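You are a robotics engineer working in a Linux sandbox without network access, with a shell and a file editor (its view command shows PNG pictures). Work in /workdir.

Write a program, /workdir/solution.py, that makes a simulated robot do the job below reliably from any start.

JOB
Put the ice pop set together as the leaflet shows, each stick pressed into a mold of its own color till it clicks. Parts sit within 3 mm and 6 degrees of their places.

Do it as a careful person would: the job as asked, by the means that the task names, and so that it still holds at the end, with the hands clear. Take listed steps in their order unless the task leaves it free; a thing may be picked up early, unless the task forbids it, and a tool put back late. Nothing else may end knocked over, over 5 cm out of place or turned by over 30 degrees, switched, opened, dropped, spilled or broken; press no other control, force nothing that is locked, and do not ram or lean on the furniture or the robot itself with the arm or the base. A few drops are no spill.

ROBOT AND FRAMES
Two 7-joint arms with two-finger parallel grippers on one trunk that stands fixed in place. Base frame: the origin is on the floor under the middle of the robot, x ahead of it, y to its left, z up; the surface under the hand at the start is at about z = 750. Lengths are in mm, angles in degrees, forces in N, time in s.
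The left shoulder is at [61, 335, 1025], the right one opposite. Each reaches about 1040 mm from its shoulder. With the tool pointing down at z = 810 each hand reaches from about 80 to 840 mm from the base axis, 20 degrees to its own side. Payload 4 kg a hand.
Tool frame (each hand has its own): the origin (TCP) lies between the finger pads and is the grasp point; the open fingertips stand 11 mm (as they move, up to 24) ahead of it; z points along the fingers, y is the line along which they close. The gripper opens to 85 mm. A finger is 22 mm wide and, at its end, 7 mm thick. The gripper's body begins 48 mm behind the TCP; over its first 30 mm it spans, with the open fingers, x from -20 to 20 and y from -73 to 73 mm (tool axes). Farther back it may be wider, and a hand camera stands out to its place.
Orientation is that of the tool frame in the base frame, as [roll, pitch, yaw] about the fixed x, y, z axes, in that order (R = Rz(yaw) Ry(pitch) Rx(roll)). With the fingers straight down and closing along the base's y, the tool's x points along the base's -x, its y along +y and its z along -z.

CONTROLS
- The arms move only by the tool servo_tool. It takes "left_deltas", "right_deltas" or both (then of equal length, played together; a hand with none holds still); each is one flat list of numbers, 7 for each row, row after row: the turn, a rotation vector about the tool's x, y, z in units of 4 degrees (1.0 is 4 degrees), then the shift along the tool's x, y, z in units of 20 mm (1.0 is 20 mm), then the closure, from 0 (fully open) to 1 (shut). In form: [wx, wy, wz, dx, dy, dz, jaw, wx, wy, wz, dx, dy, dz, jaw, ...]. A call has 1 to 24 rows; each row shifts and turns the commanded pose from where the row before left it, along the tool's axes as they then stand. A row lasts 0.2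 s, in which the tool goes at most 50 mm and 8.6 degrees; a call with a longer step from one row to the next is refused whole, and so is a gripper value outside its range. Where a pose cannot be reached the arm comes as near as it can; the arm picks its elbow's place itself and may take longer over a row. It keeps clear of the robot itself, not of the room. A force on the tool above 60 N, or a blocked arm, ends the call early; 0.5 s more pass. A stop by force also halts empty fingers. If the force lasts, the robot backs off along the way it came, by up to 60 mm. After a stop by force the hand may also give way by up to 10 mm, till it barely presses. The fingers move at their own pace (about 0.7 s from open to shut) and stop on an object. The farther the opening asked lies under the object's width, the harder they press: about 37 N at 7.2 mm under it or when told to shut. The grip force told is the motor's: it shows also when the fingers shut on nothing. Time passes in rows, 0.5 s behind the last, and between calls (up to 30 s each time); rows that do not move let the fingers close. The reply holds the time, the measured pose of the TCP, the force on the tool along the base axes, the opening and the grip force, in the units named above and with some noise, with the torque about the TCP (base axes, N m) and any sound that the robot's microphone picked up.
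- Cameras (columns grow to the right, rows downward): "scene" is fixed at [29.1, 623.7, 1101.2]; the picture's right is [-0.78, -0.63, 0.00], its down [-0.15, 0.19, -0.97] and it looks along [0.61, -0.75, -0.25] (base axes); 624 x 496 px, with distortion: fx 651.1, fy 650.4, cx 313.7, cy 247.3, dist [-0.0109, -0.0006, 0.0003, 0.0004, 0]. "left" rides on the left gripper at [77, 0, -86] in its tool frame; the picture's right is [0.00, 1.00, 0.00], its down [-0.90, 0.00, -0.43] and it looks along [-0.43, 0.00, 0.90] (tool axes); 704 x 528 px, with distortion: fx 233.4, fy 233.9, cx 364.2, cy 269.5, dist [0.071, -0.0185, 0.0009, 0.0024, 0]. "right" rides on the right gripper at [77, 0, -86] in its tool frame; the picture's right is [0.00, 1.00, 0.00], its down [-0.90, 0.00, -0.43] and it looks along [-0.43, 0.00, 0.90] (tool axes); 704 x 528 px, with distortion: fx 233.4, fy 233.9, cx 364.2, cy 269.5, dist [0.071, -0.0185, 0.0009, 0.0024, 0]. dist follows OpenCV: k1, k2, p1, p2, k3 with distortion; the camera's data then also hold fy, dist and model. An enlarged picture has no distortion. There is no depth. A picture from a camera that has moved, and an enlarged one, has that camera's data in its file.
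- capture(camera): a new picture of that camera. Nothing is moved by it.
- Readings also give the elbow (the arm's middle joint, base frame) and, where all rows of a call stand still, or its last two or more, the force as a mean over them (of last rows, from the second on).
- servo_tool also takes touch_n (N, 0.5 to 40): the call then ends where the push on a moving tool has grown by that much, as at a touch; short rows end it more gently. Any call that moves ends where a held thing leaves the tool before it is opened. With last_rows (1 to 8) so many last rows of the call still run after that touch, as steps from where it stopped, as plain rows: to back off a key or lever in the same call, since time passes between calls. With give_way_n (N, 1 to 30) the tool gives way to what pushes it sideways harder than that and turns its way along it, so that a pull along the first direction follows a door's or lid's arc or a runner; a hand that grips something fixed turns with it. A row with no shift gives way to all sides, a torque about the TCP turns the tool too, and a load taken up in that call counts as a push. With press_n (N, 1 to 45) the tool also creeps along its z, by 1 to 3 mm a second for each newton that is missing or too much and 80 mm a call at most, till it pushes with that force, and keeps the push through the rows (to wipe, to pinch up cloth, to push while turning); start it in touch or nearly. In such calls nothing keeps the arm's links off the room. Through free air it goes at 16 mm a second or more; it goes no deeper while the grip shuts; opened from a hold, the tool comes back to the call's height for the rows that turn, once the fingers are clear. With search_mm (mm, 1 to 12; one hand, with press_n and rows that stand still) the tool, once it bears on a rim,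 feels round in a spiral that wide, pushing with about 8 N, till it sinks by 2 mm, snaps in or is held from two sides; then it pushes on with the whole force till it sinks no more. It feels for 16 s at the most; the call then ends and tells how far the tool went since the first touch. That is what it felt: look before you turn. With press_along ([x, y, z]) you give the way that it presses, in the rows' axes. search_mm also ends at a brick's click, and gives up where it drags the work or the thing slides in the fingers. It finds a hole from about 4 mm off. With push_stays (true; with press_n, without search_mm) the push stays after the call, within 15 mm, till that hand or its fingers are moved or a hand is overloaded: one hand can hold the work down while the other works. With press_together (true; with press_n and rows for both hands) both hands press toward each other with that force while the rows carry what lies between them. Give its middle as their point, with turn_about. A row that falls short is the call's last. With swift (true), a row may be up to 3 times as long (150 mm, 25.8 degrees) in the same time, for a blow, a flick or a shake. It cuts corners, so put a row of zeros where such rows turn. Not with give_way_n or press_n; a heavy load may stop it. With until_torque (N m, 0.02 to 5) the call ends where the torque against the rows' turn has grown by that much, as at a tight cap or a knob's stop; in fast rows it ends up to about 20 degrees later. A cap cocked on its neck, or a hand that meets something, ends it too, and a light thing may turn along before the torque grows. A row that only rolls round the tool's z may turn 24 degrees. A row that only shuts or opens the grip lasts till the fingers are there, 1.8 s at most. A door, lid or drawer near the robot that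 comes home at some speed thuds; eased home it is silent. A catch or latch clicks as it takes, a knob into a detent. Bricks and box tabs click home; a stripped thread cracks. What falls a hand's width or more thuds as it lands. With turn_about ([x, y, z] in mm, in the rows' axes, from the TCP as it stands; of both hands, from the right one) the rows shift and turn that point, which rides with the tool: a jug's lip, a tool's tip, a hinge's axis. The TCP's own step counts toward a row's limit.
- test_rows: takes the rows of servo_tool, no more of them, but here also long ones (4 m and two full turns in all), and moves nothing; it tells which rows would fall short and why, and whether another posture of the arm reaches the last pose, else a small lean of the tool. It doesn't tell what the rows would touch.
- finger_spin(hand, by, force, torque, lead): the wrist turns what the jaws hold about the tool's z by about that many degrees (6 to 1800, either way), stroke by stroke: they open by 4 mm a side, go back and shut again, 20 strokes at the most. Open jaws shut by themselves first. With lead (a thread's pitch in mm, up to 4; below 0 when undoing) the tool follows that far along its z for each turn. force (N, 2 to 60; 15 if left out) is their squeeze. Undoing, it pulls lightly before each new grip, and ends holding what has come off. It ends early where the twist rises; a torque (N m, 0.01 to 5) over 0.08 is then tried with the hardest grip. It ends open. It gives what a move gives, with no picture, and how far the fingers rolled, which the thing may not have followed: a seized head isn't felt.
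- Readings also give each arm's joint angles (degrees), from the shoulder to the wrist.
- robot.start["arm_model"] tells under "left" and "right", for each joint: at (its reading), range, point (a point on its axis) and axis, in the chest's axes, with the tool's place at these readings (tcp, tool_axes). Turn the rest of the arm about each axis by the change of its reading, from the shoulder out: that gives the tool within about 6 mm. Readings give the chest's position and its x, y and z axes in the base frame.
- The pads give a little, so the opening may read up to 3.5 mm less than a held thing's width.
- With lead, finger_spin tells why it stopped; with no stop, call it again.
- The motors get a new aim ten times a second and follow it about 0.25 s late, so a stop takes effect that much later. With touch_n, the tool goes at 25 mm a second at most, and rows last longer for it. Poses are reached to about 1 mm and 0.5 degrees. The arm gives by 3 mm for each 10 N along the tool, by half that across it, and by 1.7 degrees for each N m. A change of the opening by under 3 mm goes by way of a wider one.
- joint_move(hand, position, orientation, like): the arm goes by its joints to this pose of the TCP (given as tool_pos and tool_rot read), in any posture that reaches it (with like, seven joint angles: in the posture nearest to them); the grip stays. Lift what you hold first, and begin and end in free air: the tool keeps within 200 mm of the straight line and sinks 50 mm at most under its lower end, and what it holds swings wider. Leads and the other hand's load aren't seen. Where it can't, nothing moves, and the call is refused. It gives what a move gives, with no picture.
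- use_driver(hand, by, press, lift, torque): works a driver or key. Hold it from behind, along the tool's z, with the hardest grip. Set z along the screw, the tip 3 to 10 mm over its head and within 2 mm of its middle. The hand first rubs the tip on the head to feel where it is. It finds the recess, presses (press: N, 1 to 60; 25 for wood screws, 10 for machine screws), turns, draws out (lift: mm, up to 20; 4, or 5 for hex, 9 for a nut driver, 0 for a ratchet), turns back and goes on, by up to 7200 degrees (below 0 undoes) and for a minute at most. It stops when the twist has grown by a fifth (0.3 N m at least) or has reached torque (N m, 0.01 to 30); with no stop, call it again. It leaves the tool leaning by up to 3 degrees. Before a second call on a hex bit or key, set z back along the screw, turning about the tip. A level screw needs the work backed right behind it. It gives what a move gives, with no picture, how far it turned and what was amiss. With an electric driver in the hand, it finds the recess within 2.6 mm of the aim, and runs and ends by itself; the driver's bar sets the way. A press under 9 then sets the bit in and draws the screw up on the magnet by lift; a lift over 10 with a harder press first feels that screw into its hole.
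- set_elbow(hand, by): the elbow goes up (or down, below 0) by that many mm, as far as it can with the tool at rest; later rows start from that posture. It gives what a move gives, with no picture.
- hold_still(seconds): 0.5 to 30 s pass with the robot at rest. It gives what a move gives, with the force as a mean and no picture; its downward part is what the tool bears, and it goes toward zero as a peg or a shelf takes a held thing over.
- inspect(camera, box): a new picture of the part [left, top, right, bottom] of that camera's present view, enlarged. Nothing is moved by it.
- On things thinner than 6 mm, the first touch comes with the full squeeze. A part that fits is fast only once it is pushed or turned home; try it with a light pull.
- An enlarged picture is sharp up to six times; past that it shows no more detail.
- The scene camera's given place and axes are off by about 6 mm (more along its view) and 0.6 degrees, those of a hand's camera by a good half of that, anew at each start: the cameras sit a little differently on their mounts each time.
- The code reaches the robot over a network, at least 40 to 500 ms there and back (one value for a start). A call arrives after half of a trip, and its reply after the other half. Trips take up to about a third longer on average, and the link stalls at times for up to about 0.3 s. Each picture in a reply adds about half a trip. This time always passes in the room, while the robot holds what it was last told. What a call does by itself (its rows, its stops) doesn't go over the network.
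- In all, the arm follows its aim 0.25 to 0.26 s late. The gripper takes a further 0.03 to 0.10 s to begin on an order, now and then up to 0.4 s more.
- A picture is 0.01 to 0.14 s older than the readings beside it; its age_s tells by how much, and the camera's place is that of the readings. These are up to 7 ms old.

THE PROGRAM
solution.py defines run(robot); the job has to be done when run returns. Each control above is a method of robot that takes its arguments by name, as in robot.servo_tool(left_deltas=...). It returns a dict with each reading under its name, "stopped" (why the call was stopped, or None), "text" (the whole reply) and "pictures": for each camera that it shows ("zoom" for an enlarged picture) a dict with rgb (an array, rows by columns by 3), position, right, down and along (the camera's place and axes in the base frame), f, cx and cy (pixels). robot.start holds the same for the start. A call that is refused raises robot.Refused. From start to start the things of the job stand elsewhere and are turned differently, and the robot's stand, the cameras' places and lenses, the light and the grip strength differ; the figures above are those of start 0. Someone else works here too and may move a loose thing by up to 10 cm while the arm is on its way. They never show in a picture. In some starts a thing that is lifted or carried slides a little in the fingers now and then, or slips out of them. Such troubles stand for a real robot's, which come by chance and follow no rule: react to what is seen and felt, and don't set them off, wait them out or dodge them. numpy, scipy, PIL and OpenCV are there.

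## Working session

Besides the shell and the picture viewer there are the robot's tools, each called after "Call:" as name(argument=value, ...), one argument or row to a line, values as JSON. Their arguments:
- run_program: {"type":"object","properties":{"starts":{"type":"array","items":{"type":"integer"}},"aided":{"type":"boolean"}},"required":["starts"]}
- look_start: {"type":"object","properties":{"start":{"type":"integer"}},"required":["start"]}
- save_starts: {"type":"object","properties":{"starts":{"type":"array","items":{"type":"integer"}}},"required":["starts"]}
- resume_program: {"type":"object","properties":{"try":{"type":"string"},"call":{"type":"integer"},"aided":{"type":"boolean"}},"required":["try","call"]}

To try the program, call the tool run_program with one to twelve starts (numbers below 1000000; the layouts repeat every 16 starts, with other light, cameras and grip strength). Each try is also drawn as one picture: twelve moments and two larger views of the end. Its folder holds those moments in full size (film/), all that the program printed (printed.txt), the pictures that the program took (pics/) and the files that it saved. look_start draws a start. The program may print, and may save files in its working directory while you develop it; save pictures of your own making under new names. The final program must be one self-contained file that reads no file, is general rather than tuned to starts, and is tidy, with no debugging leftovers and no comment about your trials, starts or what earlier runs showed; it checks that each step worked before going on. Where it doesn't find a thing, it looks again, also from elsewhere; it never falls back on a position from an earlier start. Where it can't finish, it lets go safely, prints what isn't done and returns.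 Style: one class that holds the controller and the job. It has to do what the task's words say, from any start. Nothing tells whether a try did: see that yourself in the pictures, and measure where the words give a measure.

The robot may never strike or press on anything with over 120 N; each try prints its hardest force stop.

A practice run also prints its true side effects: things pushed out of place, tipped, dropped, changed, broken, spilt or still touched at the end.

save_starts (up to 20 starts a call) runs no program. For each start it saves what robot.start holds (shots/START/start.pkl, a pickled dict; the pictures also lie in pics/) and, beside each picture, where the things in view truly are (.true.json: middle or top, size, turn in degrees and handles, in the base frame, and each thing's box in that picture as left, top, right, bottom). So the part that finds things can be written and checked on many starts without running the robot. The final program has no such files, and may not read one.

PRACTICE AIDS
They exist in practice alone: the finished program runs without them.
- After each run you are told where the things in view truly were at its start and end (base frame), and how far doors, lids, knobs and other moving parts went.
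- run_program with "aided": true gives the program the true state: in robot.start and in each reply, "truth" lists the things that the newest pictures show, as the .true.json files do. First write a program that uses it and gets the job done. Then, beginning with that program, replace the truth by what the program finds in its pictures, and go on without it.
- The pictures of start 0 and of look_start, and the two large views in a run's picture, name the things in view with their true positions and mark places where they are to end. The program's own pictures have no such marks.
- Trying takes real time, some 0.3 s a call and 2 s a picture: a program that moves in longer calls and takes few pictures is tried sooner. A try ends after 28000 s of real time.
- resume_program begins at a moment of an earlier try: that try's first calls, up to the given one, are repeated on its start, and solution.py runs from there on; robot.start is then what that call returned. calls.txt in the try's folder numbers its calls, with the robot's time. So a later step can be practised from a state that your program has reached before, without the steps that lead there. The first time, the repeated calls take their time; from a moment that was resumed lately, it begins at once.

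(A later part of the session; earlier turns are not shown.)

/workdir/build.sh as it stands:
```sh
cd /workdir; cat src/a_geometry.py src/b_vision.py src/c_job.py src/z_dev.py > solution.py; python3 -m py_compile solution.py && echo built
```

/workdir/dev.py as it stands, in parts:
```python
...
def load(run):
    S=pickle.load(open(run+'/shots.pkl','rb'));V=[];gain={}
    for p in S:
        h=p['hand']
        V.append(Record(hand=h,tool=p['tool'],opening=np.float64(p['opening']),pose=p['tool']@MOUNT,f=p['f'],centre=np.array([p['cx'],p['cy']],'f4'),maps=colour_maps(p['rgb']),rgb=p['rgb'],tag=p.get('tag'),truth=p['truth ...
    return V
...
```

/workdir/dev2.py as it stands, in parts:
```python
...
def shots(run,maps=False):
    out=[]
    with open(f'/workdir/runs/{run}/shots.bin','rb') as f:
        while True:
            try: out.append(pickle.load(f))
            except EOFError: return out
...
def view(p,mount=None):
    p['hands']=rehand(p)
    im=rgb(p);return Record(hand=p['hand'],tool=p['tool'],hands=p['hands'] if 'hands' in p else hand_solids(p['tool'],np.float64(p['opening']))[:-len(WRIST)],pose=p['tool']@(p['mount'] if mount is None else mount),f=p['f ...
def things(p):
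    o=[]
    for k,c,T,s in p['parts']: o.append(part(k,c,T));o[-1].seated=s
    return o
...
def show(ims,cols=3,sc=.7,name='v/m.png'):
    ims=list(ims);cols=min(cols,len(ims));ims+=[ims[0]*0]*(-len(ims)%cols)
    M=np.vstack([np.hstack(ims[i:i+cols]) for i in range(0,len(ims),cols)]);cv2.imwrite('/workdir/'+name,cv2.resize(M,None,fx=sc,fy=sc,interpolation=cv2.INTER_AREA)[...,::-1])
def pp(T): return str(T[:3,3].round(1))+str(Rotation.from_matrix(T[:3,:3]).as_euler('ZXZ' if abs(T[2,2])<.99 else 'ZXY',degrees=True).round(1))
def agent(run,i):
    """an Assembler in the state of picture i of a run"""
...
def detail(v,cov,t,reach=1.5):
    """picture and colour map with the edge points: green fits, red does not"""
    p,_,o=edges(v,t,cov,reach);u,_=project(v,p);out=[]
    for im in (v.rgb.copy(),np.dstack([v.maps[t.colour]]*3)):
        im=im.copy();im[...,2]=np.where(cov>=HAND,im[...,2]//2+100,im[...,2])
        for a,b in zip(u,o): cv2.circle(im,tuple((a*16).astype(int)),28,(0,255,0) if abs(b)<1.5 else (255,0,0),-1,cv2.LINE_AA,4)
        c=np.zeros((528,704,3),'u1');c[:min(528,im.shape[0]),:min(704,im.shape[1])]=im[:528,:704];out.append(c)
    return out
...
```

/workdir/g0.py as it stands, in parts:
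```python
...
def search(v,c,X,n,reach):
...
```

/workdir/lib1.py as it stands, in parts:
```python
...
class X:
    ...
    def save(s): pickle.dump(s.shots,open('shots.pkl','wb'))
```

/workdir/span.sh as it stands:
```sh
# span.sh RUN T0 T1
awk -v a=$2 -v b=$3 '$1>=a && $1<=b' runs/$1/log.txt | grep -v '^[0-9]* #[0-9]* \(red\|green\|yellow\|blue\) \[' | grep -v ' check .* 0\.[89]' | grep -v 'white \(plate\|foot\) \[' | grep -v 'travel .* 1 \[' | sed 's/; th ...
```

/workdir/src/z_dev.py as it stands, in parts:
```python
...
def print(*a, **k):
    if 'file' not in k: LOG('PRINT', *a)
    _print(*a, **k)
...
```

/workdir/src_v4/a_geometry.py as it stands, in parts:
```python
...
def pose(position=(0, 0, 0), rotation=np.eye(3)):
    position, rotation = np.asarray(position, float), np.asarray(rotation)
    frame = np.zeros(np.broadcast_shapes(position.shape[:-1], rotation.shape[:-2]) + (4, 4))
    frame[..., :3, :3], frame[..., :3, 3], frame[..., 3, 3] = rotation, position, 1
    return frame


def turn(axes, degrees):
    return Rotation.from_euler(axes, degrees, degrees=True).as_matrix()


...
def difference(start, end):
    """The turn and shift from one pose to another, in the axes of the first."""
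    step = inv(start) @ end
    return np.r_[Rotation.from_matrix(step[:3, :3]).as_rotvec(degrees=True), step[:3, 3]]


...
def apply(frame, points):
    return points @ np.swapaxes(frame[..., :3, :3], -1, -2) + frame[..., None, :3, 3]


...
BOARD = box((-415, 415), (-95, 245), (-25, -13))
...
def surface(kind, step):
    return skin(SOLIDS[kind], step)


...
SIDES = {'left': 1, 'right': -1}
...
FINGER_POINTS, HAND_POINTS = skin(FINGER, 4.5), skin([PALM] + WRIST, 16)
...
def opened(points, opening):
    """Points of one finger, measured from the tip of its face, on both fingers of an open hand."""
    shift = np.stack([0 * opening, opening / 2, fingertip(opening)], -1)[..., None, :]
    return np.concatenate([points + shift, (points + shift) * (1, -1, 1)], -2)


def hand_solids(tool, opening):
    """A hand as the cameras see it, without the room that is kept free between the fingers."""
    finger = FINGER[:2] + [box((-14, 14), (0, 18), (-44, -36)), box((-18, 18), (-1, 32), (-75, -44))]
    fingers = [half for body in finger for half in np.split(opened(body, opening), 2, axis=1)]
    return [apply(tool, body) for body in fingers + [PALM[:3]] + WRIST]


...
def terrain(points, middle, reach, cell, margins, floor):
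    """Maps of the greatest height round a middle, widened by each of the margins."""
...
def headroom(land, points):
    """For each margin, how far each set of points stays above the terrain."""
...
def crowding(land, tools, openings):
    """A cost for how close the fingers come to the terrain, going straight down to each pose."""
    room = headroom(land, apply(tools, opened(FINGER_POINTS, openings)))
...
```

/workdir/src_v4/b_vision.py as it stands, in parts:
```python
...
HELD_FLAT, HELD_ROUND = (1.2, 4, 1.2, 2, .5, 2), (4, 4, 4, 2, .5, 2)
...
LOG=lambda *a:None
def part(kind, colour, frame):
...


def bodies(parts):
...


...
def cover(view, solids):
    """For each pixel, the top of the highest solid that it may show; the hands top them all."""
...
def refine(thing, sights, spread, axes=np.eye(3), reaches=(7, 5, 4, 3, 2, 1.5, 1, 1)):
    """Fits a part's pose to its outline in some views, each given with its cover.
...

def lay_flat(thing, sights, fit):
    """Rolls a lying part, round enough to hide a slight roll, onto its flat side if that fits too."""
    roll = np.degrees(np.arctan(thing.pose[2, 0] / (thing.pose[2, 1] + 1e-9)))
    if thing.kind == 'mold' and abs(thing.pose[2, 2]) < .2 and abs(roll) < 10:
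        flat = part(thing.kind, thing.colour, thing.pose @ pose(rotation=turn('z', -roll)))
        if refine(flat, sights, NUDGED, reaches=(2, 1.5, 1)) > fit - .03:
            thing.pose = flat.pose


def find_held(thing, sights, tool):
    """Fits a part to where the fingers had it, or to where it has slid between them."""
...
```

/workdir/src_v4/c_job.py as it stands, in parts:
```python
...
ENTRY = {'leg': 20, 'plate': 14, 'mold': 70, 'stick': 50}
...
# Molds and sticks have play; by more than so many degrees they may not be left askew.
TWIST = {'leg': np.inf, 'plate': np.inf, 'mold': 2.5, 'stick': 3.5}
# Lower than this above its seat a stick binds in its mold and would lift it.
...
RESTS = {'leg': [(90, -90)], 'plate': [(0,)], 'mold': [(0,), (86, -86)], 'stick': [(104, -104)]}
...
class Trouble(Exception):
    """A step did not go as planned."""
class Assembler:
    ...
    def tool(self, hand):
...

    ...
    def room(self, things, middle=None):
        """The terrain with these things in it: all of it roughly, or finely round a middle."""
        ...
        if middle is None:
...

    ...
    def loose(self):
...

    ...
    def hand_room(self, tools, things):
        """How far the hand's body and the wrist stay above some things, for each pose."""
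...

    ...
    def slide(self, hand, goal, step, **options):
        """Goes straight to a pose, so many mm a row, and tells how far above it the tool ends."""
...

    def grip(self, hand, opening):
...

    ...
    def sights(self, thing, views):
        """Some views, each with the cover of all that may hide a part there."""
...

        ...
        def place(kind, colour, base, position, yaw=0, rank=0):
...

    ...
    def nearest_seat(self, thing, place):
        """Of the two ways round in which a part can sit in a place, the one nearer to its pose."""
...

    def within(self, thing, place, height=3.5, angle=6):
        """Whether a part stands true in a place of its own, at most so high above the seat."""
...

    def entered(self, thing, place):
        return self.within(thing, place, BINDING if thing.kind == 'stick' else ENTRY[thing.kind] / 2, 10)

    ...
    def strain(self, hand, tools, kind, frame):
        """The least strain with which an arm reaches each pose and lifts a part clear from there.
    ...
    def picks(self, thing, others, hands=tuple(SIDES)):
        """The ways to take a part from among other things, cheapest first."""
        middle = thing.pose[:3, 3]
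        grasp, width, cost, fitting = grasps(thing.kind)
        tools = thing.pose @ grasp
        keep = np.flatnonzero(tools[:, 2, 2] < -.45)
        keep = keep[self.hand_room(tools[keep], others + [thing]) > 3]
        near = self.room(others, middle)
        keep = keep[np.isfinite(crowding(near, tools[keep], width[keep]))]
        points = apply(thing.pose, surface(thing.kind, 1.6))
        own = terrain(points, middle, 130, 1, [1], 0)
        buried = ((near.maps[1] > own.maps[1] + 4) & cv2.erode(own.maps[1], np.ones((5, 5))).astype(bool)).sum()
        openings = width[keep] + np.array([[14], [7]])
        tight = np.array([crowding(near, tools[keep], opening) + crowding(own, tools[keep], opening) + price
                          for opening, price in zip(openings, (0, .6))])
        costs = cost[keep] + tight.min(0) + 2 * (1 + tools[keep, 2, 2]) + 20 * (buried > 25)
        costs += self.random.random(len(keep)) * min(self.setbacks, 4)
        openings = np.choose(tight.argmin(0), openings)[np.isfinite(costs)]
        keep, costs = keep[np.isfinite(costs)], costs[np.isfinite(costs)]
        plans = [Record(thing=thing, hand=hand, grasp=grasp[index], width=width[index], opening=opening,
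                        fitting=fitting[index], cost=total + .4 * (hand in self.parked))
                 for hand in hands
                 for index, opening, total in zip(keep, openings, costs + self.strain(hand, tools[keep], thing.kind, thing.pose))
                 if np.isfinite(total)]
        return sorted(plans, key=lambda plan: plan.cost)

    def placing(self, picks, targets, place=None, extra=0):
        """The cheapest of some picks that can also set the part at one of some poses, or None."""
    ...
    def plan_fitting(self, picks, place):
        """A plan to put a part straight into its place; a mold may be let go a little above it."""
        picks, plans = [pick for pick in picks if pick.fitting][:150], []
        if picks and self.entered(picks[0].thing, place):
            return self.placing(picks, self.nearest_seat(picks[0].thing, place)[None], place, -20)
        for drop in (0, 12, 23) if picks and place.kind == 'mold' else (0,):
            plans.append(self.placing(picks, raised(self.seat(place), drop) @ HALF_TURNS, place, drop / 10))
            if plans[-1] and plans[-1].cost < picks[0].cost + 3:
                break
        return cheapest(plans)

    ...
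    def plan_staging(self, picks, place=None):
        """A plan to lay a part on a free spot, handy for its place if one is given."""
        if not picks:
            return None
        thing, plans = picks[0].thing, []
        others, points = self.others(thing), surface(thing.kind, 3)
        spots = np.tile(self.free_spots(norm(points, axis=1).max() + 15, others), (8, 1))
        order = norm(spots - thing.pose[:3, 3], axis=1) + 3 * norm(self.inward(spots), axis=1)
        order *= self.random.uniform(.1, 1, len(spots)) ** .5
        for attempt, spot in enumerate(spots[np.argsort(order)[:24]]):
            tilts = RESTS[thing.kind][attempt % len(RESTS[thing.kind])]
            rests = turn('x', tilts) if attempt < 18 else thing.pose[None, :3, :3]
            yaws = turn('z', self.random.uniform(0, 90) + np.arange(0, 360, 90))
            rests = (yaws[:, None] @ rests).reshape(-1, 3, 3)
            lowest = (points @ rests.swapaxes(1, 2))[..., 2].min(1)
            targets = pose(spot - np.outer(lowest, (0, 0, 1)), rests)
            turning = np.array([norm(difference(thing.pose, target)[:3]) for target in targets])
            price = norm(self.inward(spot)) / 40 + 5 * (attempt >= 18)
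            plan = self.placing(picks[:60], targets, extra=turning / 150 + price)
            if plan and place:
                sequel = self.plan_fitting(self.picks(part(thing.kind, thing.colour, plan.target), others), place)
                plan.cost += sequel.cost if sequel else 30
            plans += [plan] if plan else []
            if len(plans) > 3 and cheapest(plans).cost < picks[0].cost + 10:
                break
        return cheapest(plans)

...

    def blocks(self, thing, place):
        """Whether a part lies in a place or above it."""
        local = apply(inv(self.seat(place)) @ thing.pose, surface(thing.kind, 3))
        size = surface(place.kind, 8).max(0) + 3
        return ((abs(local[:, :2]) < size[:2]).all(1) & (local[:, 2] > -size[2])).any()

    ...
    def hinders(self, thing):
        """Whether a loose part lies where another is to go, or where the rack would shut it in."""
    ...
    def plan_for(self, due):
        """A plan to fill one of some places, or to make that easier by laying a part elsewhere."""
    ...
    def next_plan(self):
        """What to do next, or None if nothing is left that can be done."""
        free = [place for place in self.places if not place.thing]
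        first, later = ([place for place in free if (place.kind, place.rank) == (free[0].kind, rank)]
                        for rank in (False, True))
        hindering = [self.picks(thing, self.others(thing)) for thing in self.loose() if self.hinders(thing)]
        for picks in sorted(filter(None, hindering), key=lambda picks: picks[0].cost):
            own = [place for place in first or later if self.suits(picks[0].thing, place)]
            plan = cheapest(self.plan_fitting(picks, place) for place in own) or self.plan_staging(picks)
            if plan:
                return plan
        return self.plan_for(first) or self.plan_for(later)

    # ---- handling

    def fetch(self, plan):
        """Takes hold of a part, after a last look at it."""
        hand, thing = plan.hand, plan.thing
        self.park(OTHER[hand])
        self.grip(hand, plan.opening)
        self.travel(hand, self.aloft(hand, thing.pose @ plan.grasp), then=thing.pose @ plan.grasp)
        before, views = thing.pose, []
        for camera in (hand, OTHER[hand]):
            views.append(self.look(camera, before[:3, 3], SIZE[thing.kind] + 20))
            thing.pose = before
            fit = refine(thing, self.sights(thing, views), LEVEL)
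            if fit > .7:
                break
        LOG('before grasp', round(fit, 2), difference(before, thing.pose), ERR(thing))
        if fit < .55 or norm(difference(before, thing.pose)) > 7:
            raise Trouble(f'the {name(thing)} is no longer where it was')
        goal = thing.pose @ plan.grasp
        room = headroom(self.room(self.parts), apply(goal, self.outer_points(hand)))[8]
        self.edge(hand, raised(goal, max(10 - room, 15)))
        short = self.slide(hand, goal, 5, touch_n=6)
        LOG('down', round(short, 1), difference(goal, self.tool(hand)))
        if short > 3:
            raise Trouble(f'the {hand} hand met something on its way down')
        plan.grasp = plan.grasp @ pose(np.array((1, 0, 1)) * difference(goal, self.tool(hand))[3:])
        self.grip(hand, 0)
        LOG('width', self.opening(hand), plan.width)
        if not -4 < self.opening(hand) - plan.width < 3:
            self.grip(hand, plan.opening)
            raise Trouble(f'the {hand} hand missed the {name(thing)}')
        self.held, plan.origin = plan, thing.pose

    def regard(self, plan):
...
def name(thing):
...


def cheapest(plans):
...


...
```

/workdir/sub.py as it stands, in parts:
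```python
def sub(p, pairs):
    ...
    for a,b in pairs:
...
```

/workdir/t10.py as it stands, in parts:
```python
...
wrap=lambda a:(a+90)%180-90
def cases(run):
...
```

```bash
cd /workdir && cat t10.py t7.py; sh span.sh 015_start31 876 927 | cut -c1-200; cat > t20.py <<'EOF'
from dev2 import *
S=shots('015_start31');ims=[]
for i in (117,118,119):
    v=view(S[i]);T=things(S[i]);t=[x for x in T if x.kind=='stick' and x.colour=='green' and not x.seated][0]
    print([ (q['name'],q['centre'],q['yaw'],q['tilt']) for q in S[i]['truth'] if 'green' in q['name'] and 'stick' in q['name']],pp(t.pose))
    ims+=detail(v,cover(v,[]),t)
show(ims,cols=2,sc=.8)
EOF
python3 t20.py
```

```text
# in-hand benchmark
import re,dev2,os
from t7 import *
wrap=lambda a:(a+90)%180-90
def cases(run):
    f=f'/tmp/held_{run}.pkl'
    if os.path.exists(f): return pickle.load(open(f,'rb'))
    S=shots(run);out=[]
    for l in open(f'runs/{run}/log.txt'):
        w=l.split();n=int(w[1][1:])
        if w[2]=='PLAN': kind=w[4];hand=re.search(r'(left|right) ',l).group(1);width=re.search(r'(left|right) ([\d.]+)',l).group(2)
        if w[2]=='in': out.append((n,kind,hand,width,S[n-2:n]))
    pickle.dump(out,open(f,'wb'));return out
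def bench(runs,kinds,variants):
    R={k:[] for k in variants}
    for run in runs:
        a=agent(run,20)
        for n,kind,hand,width,P in cases(run):
            if kind not in kinds: continue
            a.parts=things(P[1]);V=[view(p) for p in P];tool=next(v.tool for v in V if v.hand==hand)
            th=min((t for t in a.parts if t.kind==kind),key=lambda t:norm(t.pose[:3,3]-tool[:3,3]));T0=th.pose
            TR=[t for p in P for t in p['truth'] if kind in t['name'] and th.colour in t['name']]
            if not TR: continue
            t=min(TR,key=lambda t:norm(t['centre']-th.pose[:3,3]));si=a.sights(th,V)
            for k,f in variants.items():
                th.pose=T0;fit=f(th,si,tool);e=th.pose[:3,3]-t['centre']
                ey=wrap(np.degrees(np.arctan2(th.pose[1,0],th.pose[0,0]))-t['yaw']) if t['tilt']<10 else 0;et=np.degrees(np.arccos(th.pose[2,2]))-t['tilt']
                R[k].append((f'{run[2:3]}.{run[9:]}#{n} {kind[0]}{width[:2]} tz{tool[2,2]:.1f}',fit,*e,ey,et))
    for k,r in R.items():
        A=np.array([x[1:] for x in r]);print('==',k,len(r),'fit %.2f'%A[:,0].mean(),'mean',A[:,1:].mean(0).round(2).tolist(),'rms',np.sqrt((A[:,1:]**2).mean(0)).round(2).tolist())
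        for x in r:
            if x[1]<.65 or norm(x[2:5])>2.8 or abs(x[5])>2.5 or abs(x[6])>3: print('  ',x[0],'%.2f'%x[1],np.array(x[2:5]),'yaw %.1f tilt %.0f'%x[5:])
def with_prior(G):
    def f(th,si,tool):
        k=dev2.HELD_ROUND;dev2.HELD_ROUND=G;r=find_held(th,si,tool);dev2.HELD_ROUND=k;return r
    return f
RUNS=[f'011_start{k}' for k in (0,1,2,5,6,8,9)]+[f'012_start{k}' for k in (3,4,7,10,11,12,13,14,15)]
if __name__=='__main__':
    bench(RUNS,['mold'],{'tight':find_held,'loose':with_prior((4,4,4,2,.5,2)),'looser':with_prior((8,4,8,2,.5,2))})
# first-survey detection benchmark: t7.py RUN...
import dev2
from dev2 import *
if '-v' in sys.argv: dev2.LOG=print
def first(run):
    S=shots(run);i=next(k for k,p in enumerate(S) if len(p['parts'])>2)-1 if any(len(p['parts'])>2 for p in S) else len(S)-1
    return S,i
def truth(S):
    out=[]
    for p in S[::-1]:
        for t in p['truth']:
            if not any(t['name']==o['name'] and norm(np.subtract(t['centre'],o['centre']))<8 for o in out): out.append(t)
    return out
def errs(parts,TR):
    E=[]
    for x in parts:
        t=min((t for t in TR if x.kind in t['name'] and (x.colour in t['name'] or x.kind=='foot')),key=lambda t:norm(t['centre']-x.pose[:3,3]))
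        E.append((x,x.pose[:3,3]-t['centre'],np.degrees(np.arccos(np.clip(x.pose[2,2],-1,1)))-t['tilt']))
    return E
if __name__=='__main__':
  N=int(next((a[2:] for a in sys.argv if a.startswith('-n')),12))
  for run in sys.argv[1:]:
    if run[0]=='-':continue
    S,i=first(run);a=agent(run,i);V=[view(p) for p in S[i-N+1:i+1]];t=time.time();a.update(V)
    E=errs(a.parts[2:],truth(S[:i+1]));e=np.array([x[1] for x in E])
    print(run,'n',len(E),'mean',np.median(e,0),'max',abs(e).max(0),'minfit %.2f'%min(x.fit for x in a.parts[2:]),'t %.0f'%(time.time()-t),[(name(x),'%.2f'%x.fit,d.round(1),round(tl)) for x,d,tl in E if norm(d)>2.8 or abs(tl)>4 or x.fit<.8])
877 #117 placed 0.93 [ 0.1 -0.4 -0.8  0.4  0.3  1.6] err [ 0.  -0.9  1.2] tilt 1/2
877 #117 PLAN green stick [ 472.6 -353.4  767.6] right 22.0 36.0 6.1 [0. 1. 0.] [556.2  93.5 856.9] True 877.0
887 #118 before grasp 0.92 [-0.   0.2  0.  -0.3 -0.2  0.2] err [ 0.2 -0.3 -0.4] tilt 103/103
896 #118 down 0.3 [ 0.1 -0.   0.1  0.5 -0.4 -0.1]
898 #118 width 22.0 22.0
913 #120 in hand 0.61 [-0.2  1.2  0.8 -1.6 -0.4  0.2] err [-0.2 -0.   0.9] tilt 1/0
913 #120 base 0.85 [-0.  -0.   0.   0.7  0.5 -0. ] err [ 0.2 -1.2 -1.1] tilt 1/0
917 #120   > servo_tool ['heard: snap']
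920 #120 press 0.9 [-0.5  1.1  0.9] [-3.2, -0.1, 12.1] True
926 #122 placed 0.8 [-0.3  0.2  5.7 -0.4  1.6  0.5] err [ 1.3 -0.9 -0.6] tilt 1/0
926 #122 PLAN red stick [ 738.  -281.6  778.8] right 22.0 36.0 4.0 [-0.  -0.9  0.5] [ 729.3 -269.3  778.9] False 925.7
[('green ice pop stick', [472.0, -353.0, 768.0], -160.0, 103), ('green ice pop stick', [620.0, -34.0, 858.0], 90.0, 1)] [ 472.6 -353.4  767.6][-162.8  103.3  162.2]
[('green ice pop stick', [555.0, 94.0, 924.0], 97.0, 0), ('green ice pop stick', [620.0, -34.0, 858.0], 90.0, 1)] [555.3  93.9 923.8][-89.7   0.4   0.2]
[('green ice pop stick', [555.0, 94.0, 924.0], 97.0, 0), ('green ice pop stick', [620.0, -34.0, 858.0], 90.0, 1)] [555.3  93.9 923.8][-89.7   0.4   0.2]
```

View /workdir/v/m.png

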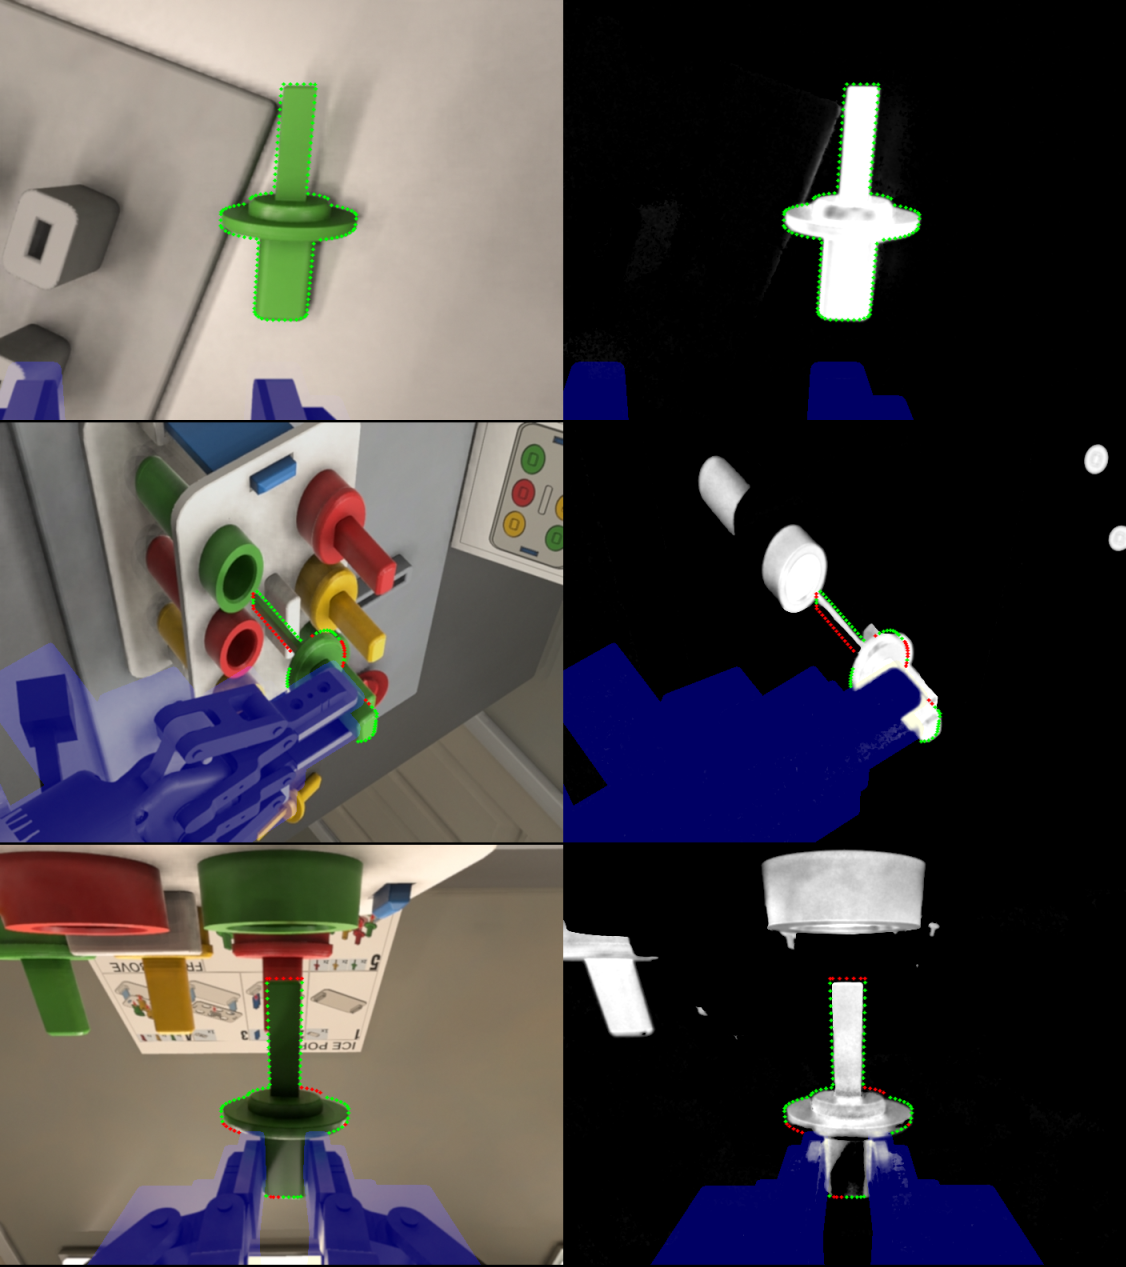

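```bash
cd /workdir && cat > t16.py <<'EOF'
from t10 import *
RUNS=[f'013_start{k}' for k in (16,17,18,23,24,25,27,29)]+[f'015_start{k}' for k in (19,20,21,22,26,28,31,32,33)]+[f'016_start{k}' for k in (35,36)]
rows=[]
for run in RUNS:
    a=agent(run,20)
    for n,kind,hand,width,P in cases(run):
        if kind!='stick': continue
        a.parts=things(P[1]);V=[view(p) for p in P];tool=next(v.tool for v in V if v.hand==hand)
        th=min((t for t in a.parts if t.kind==kind),key=lambda t:norm(t.pose[:3,3]-tool[:3,3]));T0=th.pose
        TR=[t for p in P for t in p['truth'] if kind in t['name'] and th.colour in t['name']]
        if not TR: continue
        t=min(TR,key=lambda t:norm(t['centre']-th.pose[:3,3]));si=a.sights(th,V)
        if t['tilt']>10 or T0[2,2]<.9: continue
        yaw=lambda T:wrap(np.degrees(np.arctan2(T[1,0],T[0,0]))-t['yaw'])
        f0=find_held(th,si,tool);T1=th.pose;r=[yaw(T0),yaw(T1),f0]
        for G in ((4,4,4,2,.5,2),(8,4,8,2,.5,2)):
            th.pose=T1;f=refine(th,si,G,tool[:3,:3],(3,2,1.5,1,1));r+=[yaw(th.pose),f]
        th.pose=T1;f=refine(th,si,(1,1,10,1,1,1),T1[:3,:3],(3,2,1.5,1,1));r+=[yaw(th.pose),f]
        for tw in (-7,7):
            th.pose=T0@pose(rotation=turn('z',tw));f=refine(th,si,HELD_FLAT,tool[:3,:3]);r+=[yaw(th.pose),f]
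        rows.append(r)
        if abs(r[1])>2.4 or f0<.7 or max(abs(r[3]),abs(r[7]))>3.5: print(run,n,width,' '.join('%.2f'%x for x in r))
R=np.array(rows);print(len(R),np.sqrt((R**2).mean(0)).round(2).tolist());np.save('v/twist.npy',R)
EOF
python3 t16.py
```

```text
013_start16 81 22.0 -2.30 -2.42 0.89 -3.03 0.88 -3.25 0.88 -3.27 0.88 -8.37 0.83 3.92 0.87
013_start18 125 22.0 -1.01 -0.75 0.67 0.72 0.68 2.27 0.69 2.18 0.69 -7.84 0.60 6.10 0.65
013_start23 81 22.0 -3.84 -3.42 0.90 -2.00 0.91 -1.51 0.91 -1.45 0.90 -9.90 0.86 2.66 0.91
013_start24 115 22.0 1.12 1.54 0.68 3.08 0.66 5.16 0.71 5.09 0.70 -5.66 0.60 7.79 0.72
013_start25 103 22.0 -0.38 -0.23 0.69 1.88 0.69 6.00 0.72 5.09 0.72 -7.06 0.59 6.78 0.78
013_start25 119 22.0 -0.08 -0.65 0.88 -3.94 0.84 -4.78 0.84 -5.27 0.85 -6.87 0.86 6.67 0.74
013_start27 101 22.0 0.14 0.47 0.67 2.89 0.67 4.14 0.69 4.09 0.68 -6.69 0.56 7.05 0.69
015_start19 130 22.0 0.10 0.45 0.64 2.42 0.66 3.03 0.64 4.01 0.69 -6.82 0.57 6.63 0.64
015_start20 163 22.0 1.30 1.26 0.65 0.42 0.63 2.28 0.62 1.70 0.63 -5.57 0.63 8.49 0.75
015_start20 179 22.0 -0.01 -0.52 0.95 -3.02 0.96 -3.76 0.95 -3.80 0.95 -6.46 0.93 6.72 0.78
015_start21 190 22.0 -3.30 -2.66 0.93 0.50 0.93 1.49 0.91 1.23 0.92 -9.84 0.73 3.34 0.91
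015_start21 198 22.0 1.09 1.48 0.74 3.46 0.67 3.59 0.65 4.69 0.72 -5.65 0.60 7.83 0.71
015_start28 151 22.0 -0.39 -0.55 0.93 -3.59 0.94 -4.06 0.94 -3.72 0.94 -6.98 0.85 6.24 0.75
015_start28 156 22.0 -0.90 -0.74 0.69 -0.70 0.68 4.87 0.69 4.75 0.65 -7.51 0.61 6.00 0.67
015_start31 120 22.0 -6.70 -6.51 0.61 -5.15 0.60 1.14 0.66 -1.63 0.59 -13.50 0.52 0.48 0.69
016_start35 97 22.0 0.70 1.03 0.85 2.89 0.83 3.94 0.83 3.89 0.83 -5.72 0.86 7.21 0.83
016_start36 158 22.0 1.71 1.73 0.70 1.84 0.71 8.95 0.76 4.73 0.66 -5.09 0.65 8.47 0.71
111 [1.38, 1.27, 0.87, 1.62, 0.87, 2.28, 0.87, 2.15, 0.87, 6.58, 0.84, 6.64, 0.84]
```

```bash
cd /workdir && cat > t21.py <<'EOF'
from t10 import *
RUNS=[f'012_start{k}' for k in (3,4,7,10,11,12,13,14,15)]+[f'013_start{k}' for k in (16,17,18,23,24,25,27,29)]+[f'015_start{k}' for k in (19,20,21,22,26,28,31,32,33)]+[f'016_start{k}' for k in (35,36)]
rows=[]
for run in RUNS:
    S=shots(run);pre=None
    for l in open(f'runs/{run}/log.txt'):
        w=l.split();n=int(w[1][1:])
        if w[2]=='PLAN': kind=w[4];col=w[3];width=re.search(r'(left|right) ([\d.]+)',l).group(2);hand=re.search(r'(left|right) ',l).group(1);at=np.array(re.findall(r'\[([^\]]*)\]',l)[0].split(),float)
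        if w[2]=='before' and kind=='stick': pre=min(things(S[n-1]),key=lambda t:norm(t.pose[:3,3]-at)).pose;npre=n
        if w[2]=='width': wd=w[3]
        if w[2]=='in' and kind=='stick':
            P=S[n-2:n];tool=next(p['tool'] for p in P if p['hand']==hand)
            T0=min((t for t in things(P[1]) if t.kind==kind),key=lambda t:norm(t.pose[:3,3]-tool[:3,3])).pose
            TR=[t for p in P for t in p['truth'] if kind in t['name'] and col in t['name']]
            if not TR: continue
            t=min(TR,key=lambda t:norm(t['centre']-T0[:3,3]))
            if t['tilt']>10 or T0[2,2]<.9: continue
            e=wrap(np.degrees(np.arctan2(T0[1,0],T0[0,0]))-t['yaw']);roll=np.degrees(np.arctan(pre[2,0]/pre[2,1]))
            rows.append((e,roll))
            if abs(e)>1.9 or abs(roll)>2.5: print(run,npre,width,wd,'twist err %.1f roll %.1f tilt %.0f'%(e,roll,np.degrees(np.arccos(pre[2,2]))),at)
R=np.array(rows);print(len(R),R.std(0))
EOF
python3 t21.py
```

```text
012_start3 71 22.0 22.0 twist err -1.9 roll -2.2 tilt 104 [ 423.2 -202.3  767.3]
012_start3 94 22.0 22.0 twist err -2.6 roll -1.8 tilt 104 [ 467.5 -234.6  767.5]
012_start7 84 22.0 21.4 twist err -3.1 roll -3.6 tilt 103 [ 685.1 -207.   780. ]
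012_start10 71 22.0 22.1 twist err 0.4 roll -6.1 tilt 103 [406.  -69.9 766.5]
012_start11 127 22.0 21.8 twist err 3.4 roll 3.6 tilt 104 [377.  -89.2 768.2]
012_start12 84 22.0 22.0 twist err -0.2 roll 3.2 tilt 8 [ 511.6 -215.2  811.2]
012_start12 89 22.0 22.0 twist err 2.1 roll 3.7 tilt 121 [ 450.7 -326.   778.9]
012_start12 99 22.0 22.4 twist err -2.9 roll -4.4 tilt 104 [ 439.2 -387.9  767.4]
012_start14 71 22.0 21.5 twist err -1.3 roll -8.3 tilt 77 [ 492.7 -249.2  777.2]
012_start14 76 22.0 21.9 twist err -1.9 roll 3.4 tilt 120 [ 508.4 -153.8  778.7]
012_start14 81 22.0 22.1 twist err 3.4 roll 15.8 tilt 103 [ 594.1 -406.6  767.6]
013_start16 79 22.0 22.0 twist err -2.3 roll -1.9 tilt 104 [ 421.6 -326.3  766.9]
013_start16 89 22.0 21.8 twist err 0.1 roll 7.1 tilt 83 [ 387.2 -159.2  765.4]
013_start16 94 22.0 22.0 twist err -2.2 roll -8.4 tilt 85 [414.3 -90.6 765.6]
013_start17 71 11.0 12.1 twist err 0.5 roll -85.4 tilt 4 [ 503.  -195.9  811.5]
013_start17 76 22.0 22.6 twist err -2.0 roll 5.0 tilt 66 [ 444.7 -294.8  776.2]
013_start17 81 22.0 21.4 twist err 2.5 roll 2.0 tilt 105 [ 690.  -227.6  779.4]
013_start17 86 22.0 22.1 twist err -1.0 roll -4.0 tilt 85 [423.1 -71.7 767. ]
013_start18 84 22.0 22.0 twist err 0.5 roll 7.6 tilt 80 [ 660.7 -297.9  776.9]
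013_start23 79 22.0 21.9 twist err -3.8 roll -4.5 tilt 103 [ 685.2 -207.5  779.1]
013_start24 105 22.0 22.0 twist err -2.8 roll -2.5 tilt 105 [ 659.6 -184.4  779.5]
013_start25 77 11.0 11.9 twist err 0.8 roll 54.5 tilt 51 [ 578.9 -311.4  796.2]
013_start27 71 11.0 11.9 twist err -0.4 roll -33.9 tilt 4 [ 486.5 -101.2  810.9]
013_start29 90 22.0 22.4 twist err 2.0 roll -0.0 tilt 104 [ 313.7 -221.1  767.1]
015_start19 92 22.0 22.5 twist err 2.0 roll 2.8 tilt 121 [ 671.1 -384.2  778.5]
015_start19 110 22.0 22.0 twist err -2.1 roll -8.6 tilt 85 [ 597.3 -411.4  765.7]
015_start20 143 22.0 22.4 twist err 2.4 roll 2.4 tilt 104 [ 337.9 -188.4  767.7]
015_start21 165 22.0 22.0 twist err 2.0 roll 2.9 tilt 104 [264.1 -72.3 768.3]
015_start21 188 22.0 22.0 twist err -3.3 roll -0.7 tilt 104 [ 623.7 -151.7  778.9]
015_start22 442 22.0 21.6 twist err 0.4 roll 4.3 tilt 104 [ 408.8 -256.3  768.3]
015_start22 458 22.0 22.1 twist err 2.4 roll 0.0 tilt 104 [ 398.3 -160.   766.9]
015_start26 193 22.0 22.2 twist err 0.2 roll -6.5 tilt 102 [406.  -70.1 766.5]
015_start28 126 22.0 22.0 twist err -1.9 roll -3.8 tilt 8 [ 511.7 -214.9  810.8]
015_start28 131 22.0 21.8 twist err -2.1 roll -0.6 tilt 104 [ 655.8 -210.7  778.2]
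015_start31 105 22.0 22.1 twist err 1.0 roll 2.7 tilt 104 [ 372.5 -218.8  766.6]
015_start31 118 22.0 22.0 twist err -6.7 roll -17.8 tilt 103 [ 472.6 -353.4  767.6]
015_start33 129 11.0 12.2 twist err 0.1 roll 87.9 tilt 4 [ 502.5 -196.5  811.2]
015_start33 134 22.0 21.9 twist err -2.2 roll 4.5 tilt 66 [ 444.2 -294.7  775.9]
015_start33 152 22.0 22.3 twist err 1.8 roll -6.1 tilt 83 [ 647.  -231.9  777.9]
016_start35 79 22.0 21.7 twist err 2.0 roll 2.1 tilt 121 [ 671.4 -384.3  778.6]
016_start36 116 22.0 22.4 twist err -2.3 roll -0.3 tilt 104 [ 399.6 -400.1  767.5]
164 [ 1.3 11.2]
```

```bash
cd /workdir && cat > e.py <<'EOF'
from sub import sub,swap
sub('src/b_vision.py', [("""    roll = np.degrees(np.arctan(thing.pose[2, 0] / (thing.pose[2, 1] + 1e-9)))
    if thing.kind == 'mold' and abs(thing.pose[2, 2]) < .2 and abs(roll) < 10:
        flat = part(thing.kind, thing.colour, thing.pose @ pose(rotation=turn('z', -roll)))
""", """    roll, tilt = lie(thing)
    if {'mold': abs(roll) < 10 and abs(tilt - 90) < 12, 'stick': abs(roll) < 5 and abs(tilt - 104) < 2.5}.get(thing.kind):
        flat = part(thing.kind, thing.colour, thing.pose @ pose(rotation=turn('z', -roll)))
"""), ("def lay_flat(", '''def lie(thing):
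    """How far a part is rolled off its flat side, and how far it is tilted from upright."""
    x, y, z = thing.pose[2, :3]
    return np.degrees([np.arctan(x / (y + 1e-9)), np.arctan2(np.hypot(x, y), z)])


def lay_flat(''')])
sub('src/c_job.py', [
("else ENTRY[thing.kind] / 2, 10)", "else ENTRY[thing.kind] / 2, 15)"),
("'stick': 3.5}", "'stick': 4.5}"),
("""        points = apply(thing.pose, surface(thing.kind, 1.6))
        own = terrain(points, middle, 130, 1, [1], 0)
        buried = ((near.maps[1] > own.maps[1] + 4) & cv2.erode(own.maps[1], np.ones((5, 5))).astype(bool)).sum()
""", """        own = relief(thing)
        if covered_area(own, self.room([other for other in others if other.seated], middle)) > 25 and not entered:
            return []
"""),
("+ 20 * (buried > 25)", "+ 20 * (covered_area(own, near) > 25)"),
("""        if picks and self.entered(picks[0].thing, place):
            return self.placing(picks, self.nearest_seat(picks[0].thing, place)[None], place, -20)
""", """        if picks and self.entered(picks[0].thing, place):
            thing, seat = picks[0].thing, self.nearest_seat(picks[0].thing, place)
            # A stick that has clicked turns its mold along, so the two are to share the twist.
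            if place.kind == 'stick' and self.within(thing, place, angle=15):
                seat = seat @ pose(rotation=turn('z', difference(seat, thing.pose)[2] / 2))
            return self.placing(picks, seat[None], place, -20)
"""),
])
EOF
grep -n "buried" src/c_job.py; cat sub.py
```

```text
473:        buried = ((near.maps[1] > own.maps[1] + 4) & cv2.erode(own.maps[1], np.ones((5, 5))).astype(bool)).sum()
477:        costs = cost[keep] + tight.min(0) + 2 * (1 + tools[keep, 2, 2]) + 20 * (buried > 25)
def sub(p, pairs):
    p='/workdir/'+p;s=open(p).read()
    for a,b in pairs:
        assert s.count(a)==1,(p,s.count(a),a)
        s=s.replace(a,b)
    open(p,'w').write(s)
def swap(p, start, end, new):
    p='/workdir/'+p;s=open(p).read();assert s.count(start)==1,(start,s.count(start));i=s.index(start);j=s.index(end,i+1)
    open(p,'w').write(s[:i]+new+s[j:])
```

```bash
cd /workdir && cat > e.py <<'EOF'
from sub import sub,swap
sub('src/b_vision.py', [("""    roll = np.degrees(np.arctan(thing.pose[2, 0] / (thing.pose[2, 1] + 1e-9)))
    if thing.kind == 'mold' and abs(thing.pose[2, 2]) < .2 and abs(roll) < 10:
""", """    roll, tilt = lie(thing)
    if (thing.kind == 'mold' and abs(roll) < 10 and abs(tilt - 90) < 12
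            or thing.kind == 'stick' and abs(roll) < 5 and abs(tilt - 104) < 2.5):
"""), ("def lay_flat(", '''def lie(thing):
    """How far a part is rolled off its flat side, and how far it is tilted from upright."""
    x, y, z = thing.pose[2, :3]
    return np.degrees([np.arctan(x / (y + 1e-9)), np.arctan2(np.hypot(x, y), z)])


def lay_flat(''')])
sub('src/c_job.py', [
("else ENTRY[thing.kind] / 2, 10)", "else ENTRY[thing.kind] / 2, 15)"),
("'stick': 3.5}", "'stick': 4.5}"),
("""        plans = [Record(thing=thing, hand=hand, grasp=grasp[index], width=width[index], opening=opening,
""", """        # The rounded sides of its handle would not set a stick straight that lies rolled over.
        if thing.kind == 'stick' and (abs(lie(thing)) > (10, 30)).all():
            fitting = fitting & (width < 15)
        plans = [Record(thing=thing, hand=hand, grasp=grasp[index], width=width[index], opening=opening,
"""),
("""        if picks and self.entered(picks[0].thing, place):
            return self.placing(picks, self.nearest_seat(picks[0].thing, place)[None], place, -20)
""", """        if picks and self.entered(picks[0].thing, place):
            thing, seat = picks[0].thing, self.nearest_seat(picks[0].thing, place)
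            # A stick that has clicked turns its mold along, so the two are to share the twist.
            if place.kind == 'stick' and self.within(thing, place, angle=15):
                seat = seat @ pose(rotation=turn('z', difference(seat, thing.pose)[2] / 2))
            return self.placing(picks, seat[None], place, -20)
"""),
("""        for attempt, spot in enumerate(spots[np.argsort(order)[:24]]):
            tilts = RESTS[thing.kind][attempt % len(RESTS[thing.kind])]
            rests = turn('x', tilts) if attempt < 18 else thing.pose[None, :3, :3]
""", """        ranks = np.r_[np.arange(8), np.geomspace(8, len(spots) / 2, 16), np.geomspace(1, len(spots) / 2, 6)]
        for attempt, spot in enumerate(spots[np.argsort(order)[ranks.astype(int)]]):
            tilts = RESTS[thing.kind][attempt % len(RESTS[thing.kind])]
            rests = turn('x', tilts) if attempt < 24 else thing.pose[None, :3, :3]
"""),
("5 * (attempt >= 18)", "5 * (attempt >= 24)"),
("""    def blocks(self, thing, place):
""", '''    def plan_drag(self, thing):
        """A plan to push or pull a part that cannot be taken along the table, to where it can."""
        others, middle, plans = self.others(thing), thing.pose[:3, 3], []
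        points = apply(thing.pose, surface(thing.kind, 1.6))
        own, land = terrain(points, middle, 130, 1, [1], 0), self.room(others)
        low, high = (-60, -60, 27, 165, -15, 0), (60, 60, 37, 195, 15, 360)
        draws = self.random.uniform(low, high, (4000, 6))
        starts = pose(draws[:, :3] + (*middle[:2], points[:, 2].min()), turn('xyz', draws[:, 3:]))
        spans = self.random.choice((0., 40., 70.), len(starts))
        keep = np.isfinite(crowding(own, starts, spans)) & (self.hand_room(starts, others + [thing]) > 3)
        for heading in range(0, 360, 30):
            shift = 70 * turn('z', heading)[:, 0]
            path, near = pose(np.linspace(0 * shift, shift, 8)), self.room(others, middle + shift / 2)
            caught = (headroom(near, apply(path, points)[:, :, None])[1] < -4).sum(1)
            if caught.max() > caught[0] + 20 or caught[-1] > caught[0] / 2:
                continue
            tools, openings = starts[keep], spans[keep]
            shut = apply(path[[0, 2], None] @ tools, opened(FINGER_POINTS, 0 * openings))
            bite = (headroom(own, shut[..., None, :])[1] < -4).sum(-1).T @ (2, 1)
            tools, openings, costs = tools[bite > 8], openings[bite > 8], 20 / np.sqrt(bite[bite > 8])
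            for step in path @ tools[:, None].swapaxes(0, 1) if False else path[:, None] @ tools:
                costs += np.where(headroom(land, apply(step, HAND_POINTS))[8] > 3, 0, np.inf)
                costs += (crowding(near, step, openings) + crowding(near, step, 0 * openings)) / 8
            tools, openings, costs = (values[np.isfinite(costs)] for values in (tools, openings, costs))
            if len(tools):
                picks = self.picks(part(thing.kind, thing.colour, path[-1] @ thing.pose), others)
                costs += min([pick.cost for pick in picks] + [15]) + 3 * self.random.random()
                for hand in SIDES:
                    totals = costs + np.max([self.strain(hand, step @ tools, thing.kind, thing.pose)
                                             for step in path[[0, -1]]], 0)
                    best = totals.argmin()
                    plans.append(Record(thing=thing, hand=hand, grasp=inv(thing.pose) @ tools[best],
                                        opening=openings[best], cost=totals[best], shift=shift))
        return cheapest(plan for plan in plans if np.isfinite(plan.cost))

    def blocks(self, thing, place):
'''.replace("path @ tools[:, None].swapaxes(0, 1) if False else ", "")),
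("""        return self.plan_for(first) or self.plan_for(later)
""", """        plan = self.plan_for(first) or self.plan_for(later)
        if plan and plan.cost < 20:
            return plan
        stuck = [thing for thing in self.loose() if (thing.kind == free[0].kind or self.hinders(thing))
                 and all(pick.cost > 20 for pick in self.picks(thing, self.others(thing)))]
        return cheapest(map(self.plan_drag, stuck)) or plan
"""),
('''    def fetch(self, plan):
        """Takes hold of a part, after a last look at it."""
''', '''    def approach(self, plan):
        """Brings the fingers down round or beside a part, after a last look at it."""
'''),
("""        self.grip(hand, 0)
        LOG('width', self.opening(hand), plan.width)
        if not -4 < self.opening(hand) - plan.width < 3:
            self.grip(hand, plan.opening)
            raise Trouble(f'the {hand} hand missed the {name(thing)}')
        self.held, plan.origin = plan, thing.pose
""", '''
    def fetch(self, plan):
        """Takes hold of a part."""
        self.approach(plan)
        self.grip(plan.hand, 0)
        LOG('width', self.opening(plan.hand), plan.width)
        if not -4 < self.opening(plan.hand) - plan.width < 3:
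            self.grip(plan.hand, plan.opening)
            raise Trouble(f'the {plan.hand} hand missed the {name(plan.thing)}')
        self.held, plan.origin = plan, plan.thing.pose

    def drag(self, plan):
        """Moves a part along the table with the fingers shut on it or behind it."""
        self.approach(plan)
        self.grip(plan.hand, 0)
        self.slide(plan.hand, pose(plan.shift) @ self.tool(plan.hand), 4, touch_n=5)
        LOG('dragged', self.opening(plan.hand), self.tool(plan.hand)[:3, 3])
        self.grip(plan.hand, plan.opening)
        raise Trouble(f'the {name(plan.thing)} lay out of reach and has been shifted')
'''),
("fitting=fitting[index], cost=total + .4 * (hand in self.parked))", "fitting=fitting[index], shift=None, cost=total + .4 * (hand in self.parked))"),
("""                if plan:
                    LOG('PLAN'""", """                if plan and plan.shift is not None:
                    LOG('DRAG', name(plan.thing), plan.thing.pose[:3, 3], plan.hand, plan.opening, plan.shift, plan.cost, (plan.thing.pose @ plan.grasp)[:3, 2:].T)
                    self.drag(plan)
                elif plan:
                    LOG('PLAN'"""),
])
EOF
python3 e.py && cat > t22.py <<'EOF'
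# drag plans for hard poses
from dev2 import *
a=agent('016_start36',185);full=list(a.parts)
cases=[('stick',a.loose()[0].pose)]+[('stick',T) for T in pickle.load(open('v/hard_stick.pkl','rb'))]+[('mold',T) for T in pickle.load(open('v/hard_mold.pkl','rb'))[:14]]
ims=[]
for kind,T in cases:
    a.parts=[t for t in full if t.seated and (kind=='stick' or t.kind!='stick')]
    t=part(kind,'red',T);a.parts.append(t);t0=time.time();p=a.plan_drag(t)
    print(kind,pp(T),p and (p.hand,p.opening,p.shift,round(p.cost,1)),round(time.time()-t0,1))
    im=np.full((300,300,3),255,'u1');px=lambda P:np.c_[150-(P[:,1]-T[1,3])*1.1,150-(P[:,0]-T[0,3])*1.1].astype('i4')
    def hull(b,c): cv2.polylines(im,[cv2.convexHull(px(b.reshape(-1,3)))],True,c)
    for b in a.fixtures+bodies(a.parts[:-1])+[apply(a.board,BOARD)]: hull(b,(150,150,150))
    for b in bodies([t]): hull(b,(255,0,0))
    if p:
        tool=T@p.grasp
        for b in hand_solids(tool,np.float64(p.opening))[:4]: hull(b,(0,0,255))
        u=px(np.array([tool[:3,3],tool[:3,3]+p.shift]));cv2.arrowedLine(im,tuple(map(int,u[0])),tuple(map(int,u[1])),(0,160,0),1)
    im[0]=im[:,0]=0;ims.append(im)
show(ims,cols=6,sc=.9)
EOF
python3 t22.py
```

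```text
stick [ 661.4 -120.   779.7][-110.6   94.4   15.1] ('right', np.float64(40.0), array([ 35. , -60.6,   0. ]), np.float64(7.5)) 10.4
stick [717.8 -78.2 779.1][-163.3  104.    -0. ] ('right', np.float64(70.0), array([ -0., -70.,   0.]), np.float64(6.2)) 29.1
stick [713.8  38.7 779.1][ -14.6  104.  -180. ] ('left', np.float64(70.0), array([ 35. , -60.6,   0. ]), np.float64(4.4)) 22.0
stick [689.7 -42.4 779.1][-175.9  104.   180. ] ('left', np.float64(70.0), array([35. , 60.6,  0. ]), np.float64(7.0)) 12.7
stick [685.2 -17.3 779.1][-22.4 104.    0. ] ('right', np.float64(40.0), array([ -0., -70.,   0.]), np.float64(19.4)) 15.5
stick [679.7  36.2 779.1][  42.  104. -180.] ('left', np.float64(0.0), array([70.,  0.,  0.]), np.float64(14.0)) 9.1
stick [680.9 -83.3 779.1][135.7 104.  180. ] ('right', np.float64(70.0), array([ 35. , -60.6,   0. ]), np.float64(12.2)) 9.7
stick [ 665.2 -183.8  779.1][  55.3  104.  -180. ] ('right', np.float64(70.0), array([ -0., -70.,   0.]), np.float64(6.8)) 9.0
stick [684.2 -36.5 779.1][  65.3  104.  -180. ] None 12.7
stick [ 526.2 -197.7  779.1][-24.2 104.    0. ] ('left', np.float64(70.0), array([-60.6,  35. ,   0. ]), np.float64(2.1)) 12.9
mold [ 692.5 -155.5  775.3][-22.2  86.    0. ] ('right', np.float64(70.0), array([60.6, 35. ,  0. ]), np.float64(3.1)) 13.4
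mold [815.2 279.8 775.4][-175.9   86.    -0. ] ('left', np.float64(70.0), array([-70.,   0.,   0.]), np.float64(3.1)) 68.0
mold [ 821.4 -332.6  775.4][ -10.4   86.  -180. ] ('right', np.float64(70.0), array([-70.,   0.,   0.]), np.float64(3.6)) 28.3
mold [ 563.9 -225.2  775.3][101.2  86.  180. ] ('left', np.float64(70.0), array([-70.,   0.,   0.]), np.float64(6.7)) 5.9
mold [ 797.6 -439.6  775.4][167.7  86.  180. ] ('right', np.float64(70.0), array([-35. ,  60.6,   0. ]), np.float64(3.3)) 66.0
mold [ 809.1 -380.2  775.4][-167.9   86.    -0. ] ('right', np.float64(70.0), array([ -0., -70.,   0.]), np.float64(3.1)) 48.0
mold [689.7 -42.4 775.3][-175.9   86.   180. ] ('left', np.float64(70.0), array([ 0., 70.,  0.]), np.float64(6.0)) 11.2
mold [709.2 -49.2 775.3][ -14.9   86.  -180. ] ('right', np.float64(40.0), array([ 0., 70.,  0.]), np.float64(11.0)) 16.5
mold [ 805.5 -163.8  775.4][ 2.5 86.   0. ] ('right', np.float64(70.0), array([-60.6,  35. ,   0. ]), np.float64(3.4)) 12.7
mold [ 660.3 -195.8  775.3][154.1  86.  180. ] ('right', np.float64(70.0), array([60.6, 35. ,  0. ]), np.float64(5.4)) 6.5
mold [685.2 -17.3 775.3][-22.4  86.    0. ] None 9.6
mold [679.7  36.2 775.3][  42.   86. -180.] ('left', np.float64(0.0), array([ 60.6, -35. ,   0. ]), np.float64(9.8)) 7.5
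mold [707.4 -71.  775.3][  38.2   86.  -180. ] ('right', np.float64(70.0), array([ -0., -70.,   0.]), np.float64(3.2)) 15.7
mold [714.1  -7.  775.3][15.3 86.   0. ] ('right', np.float64(70.0), array([ -0., -70.,   0.]), np.float64(5.4)) 21.4
```

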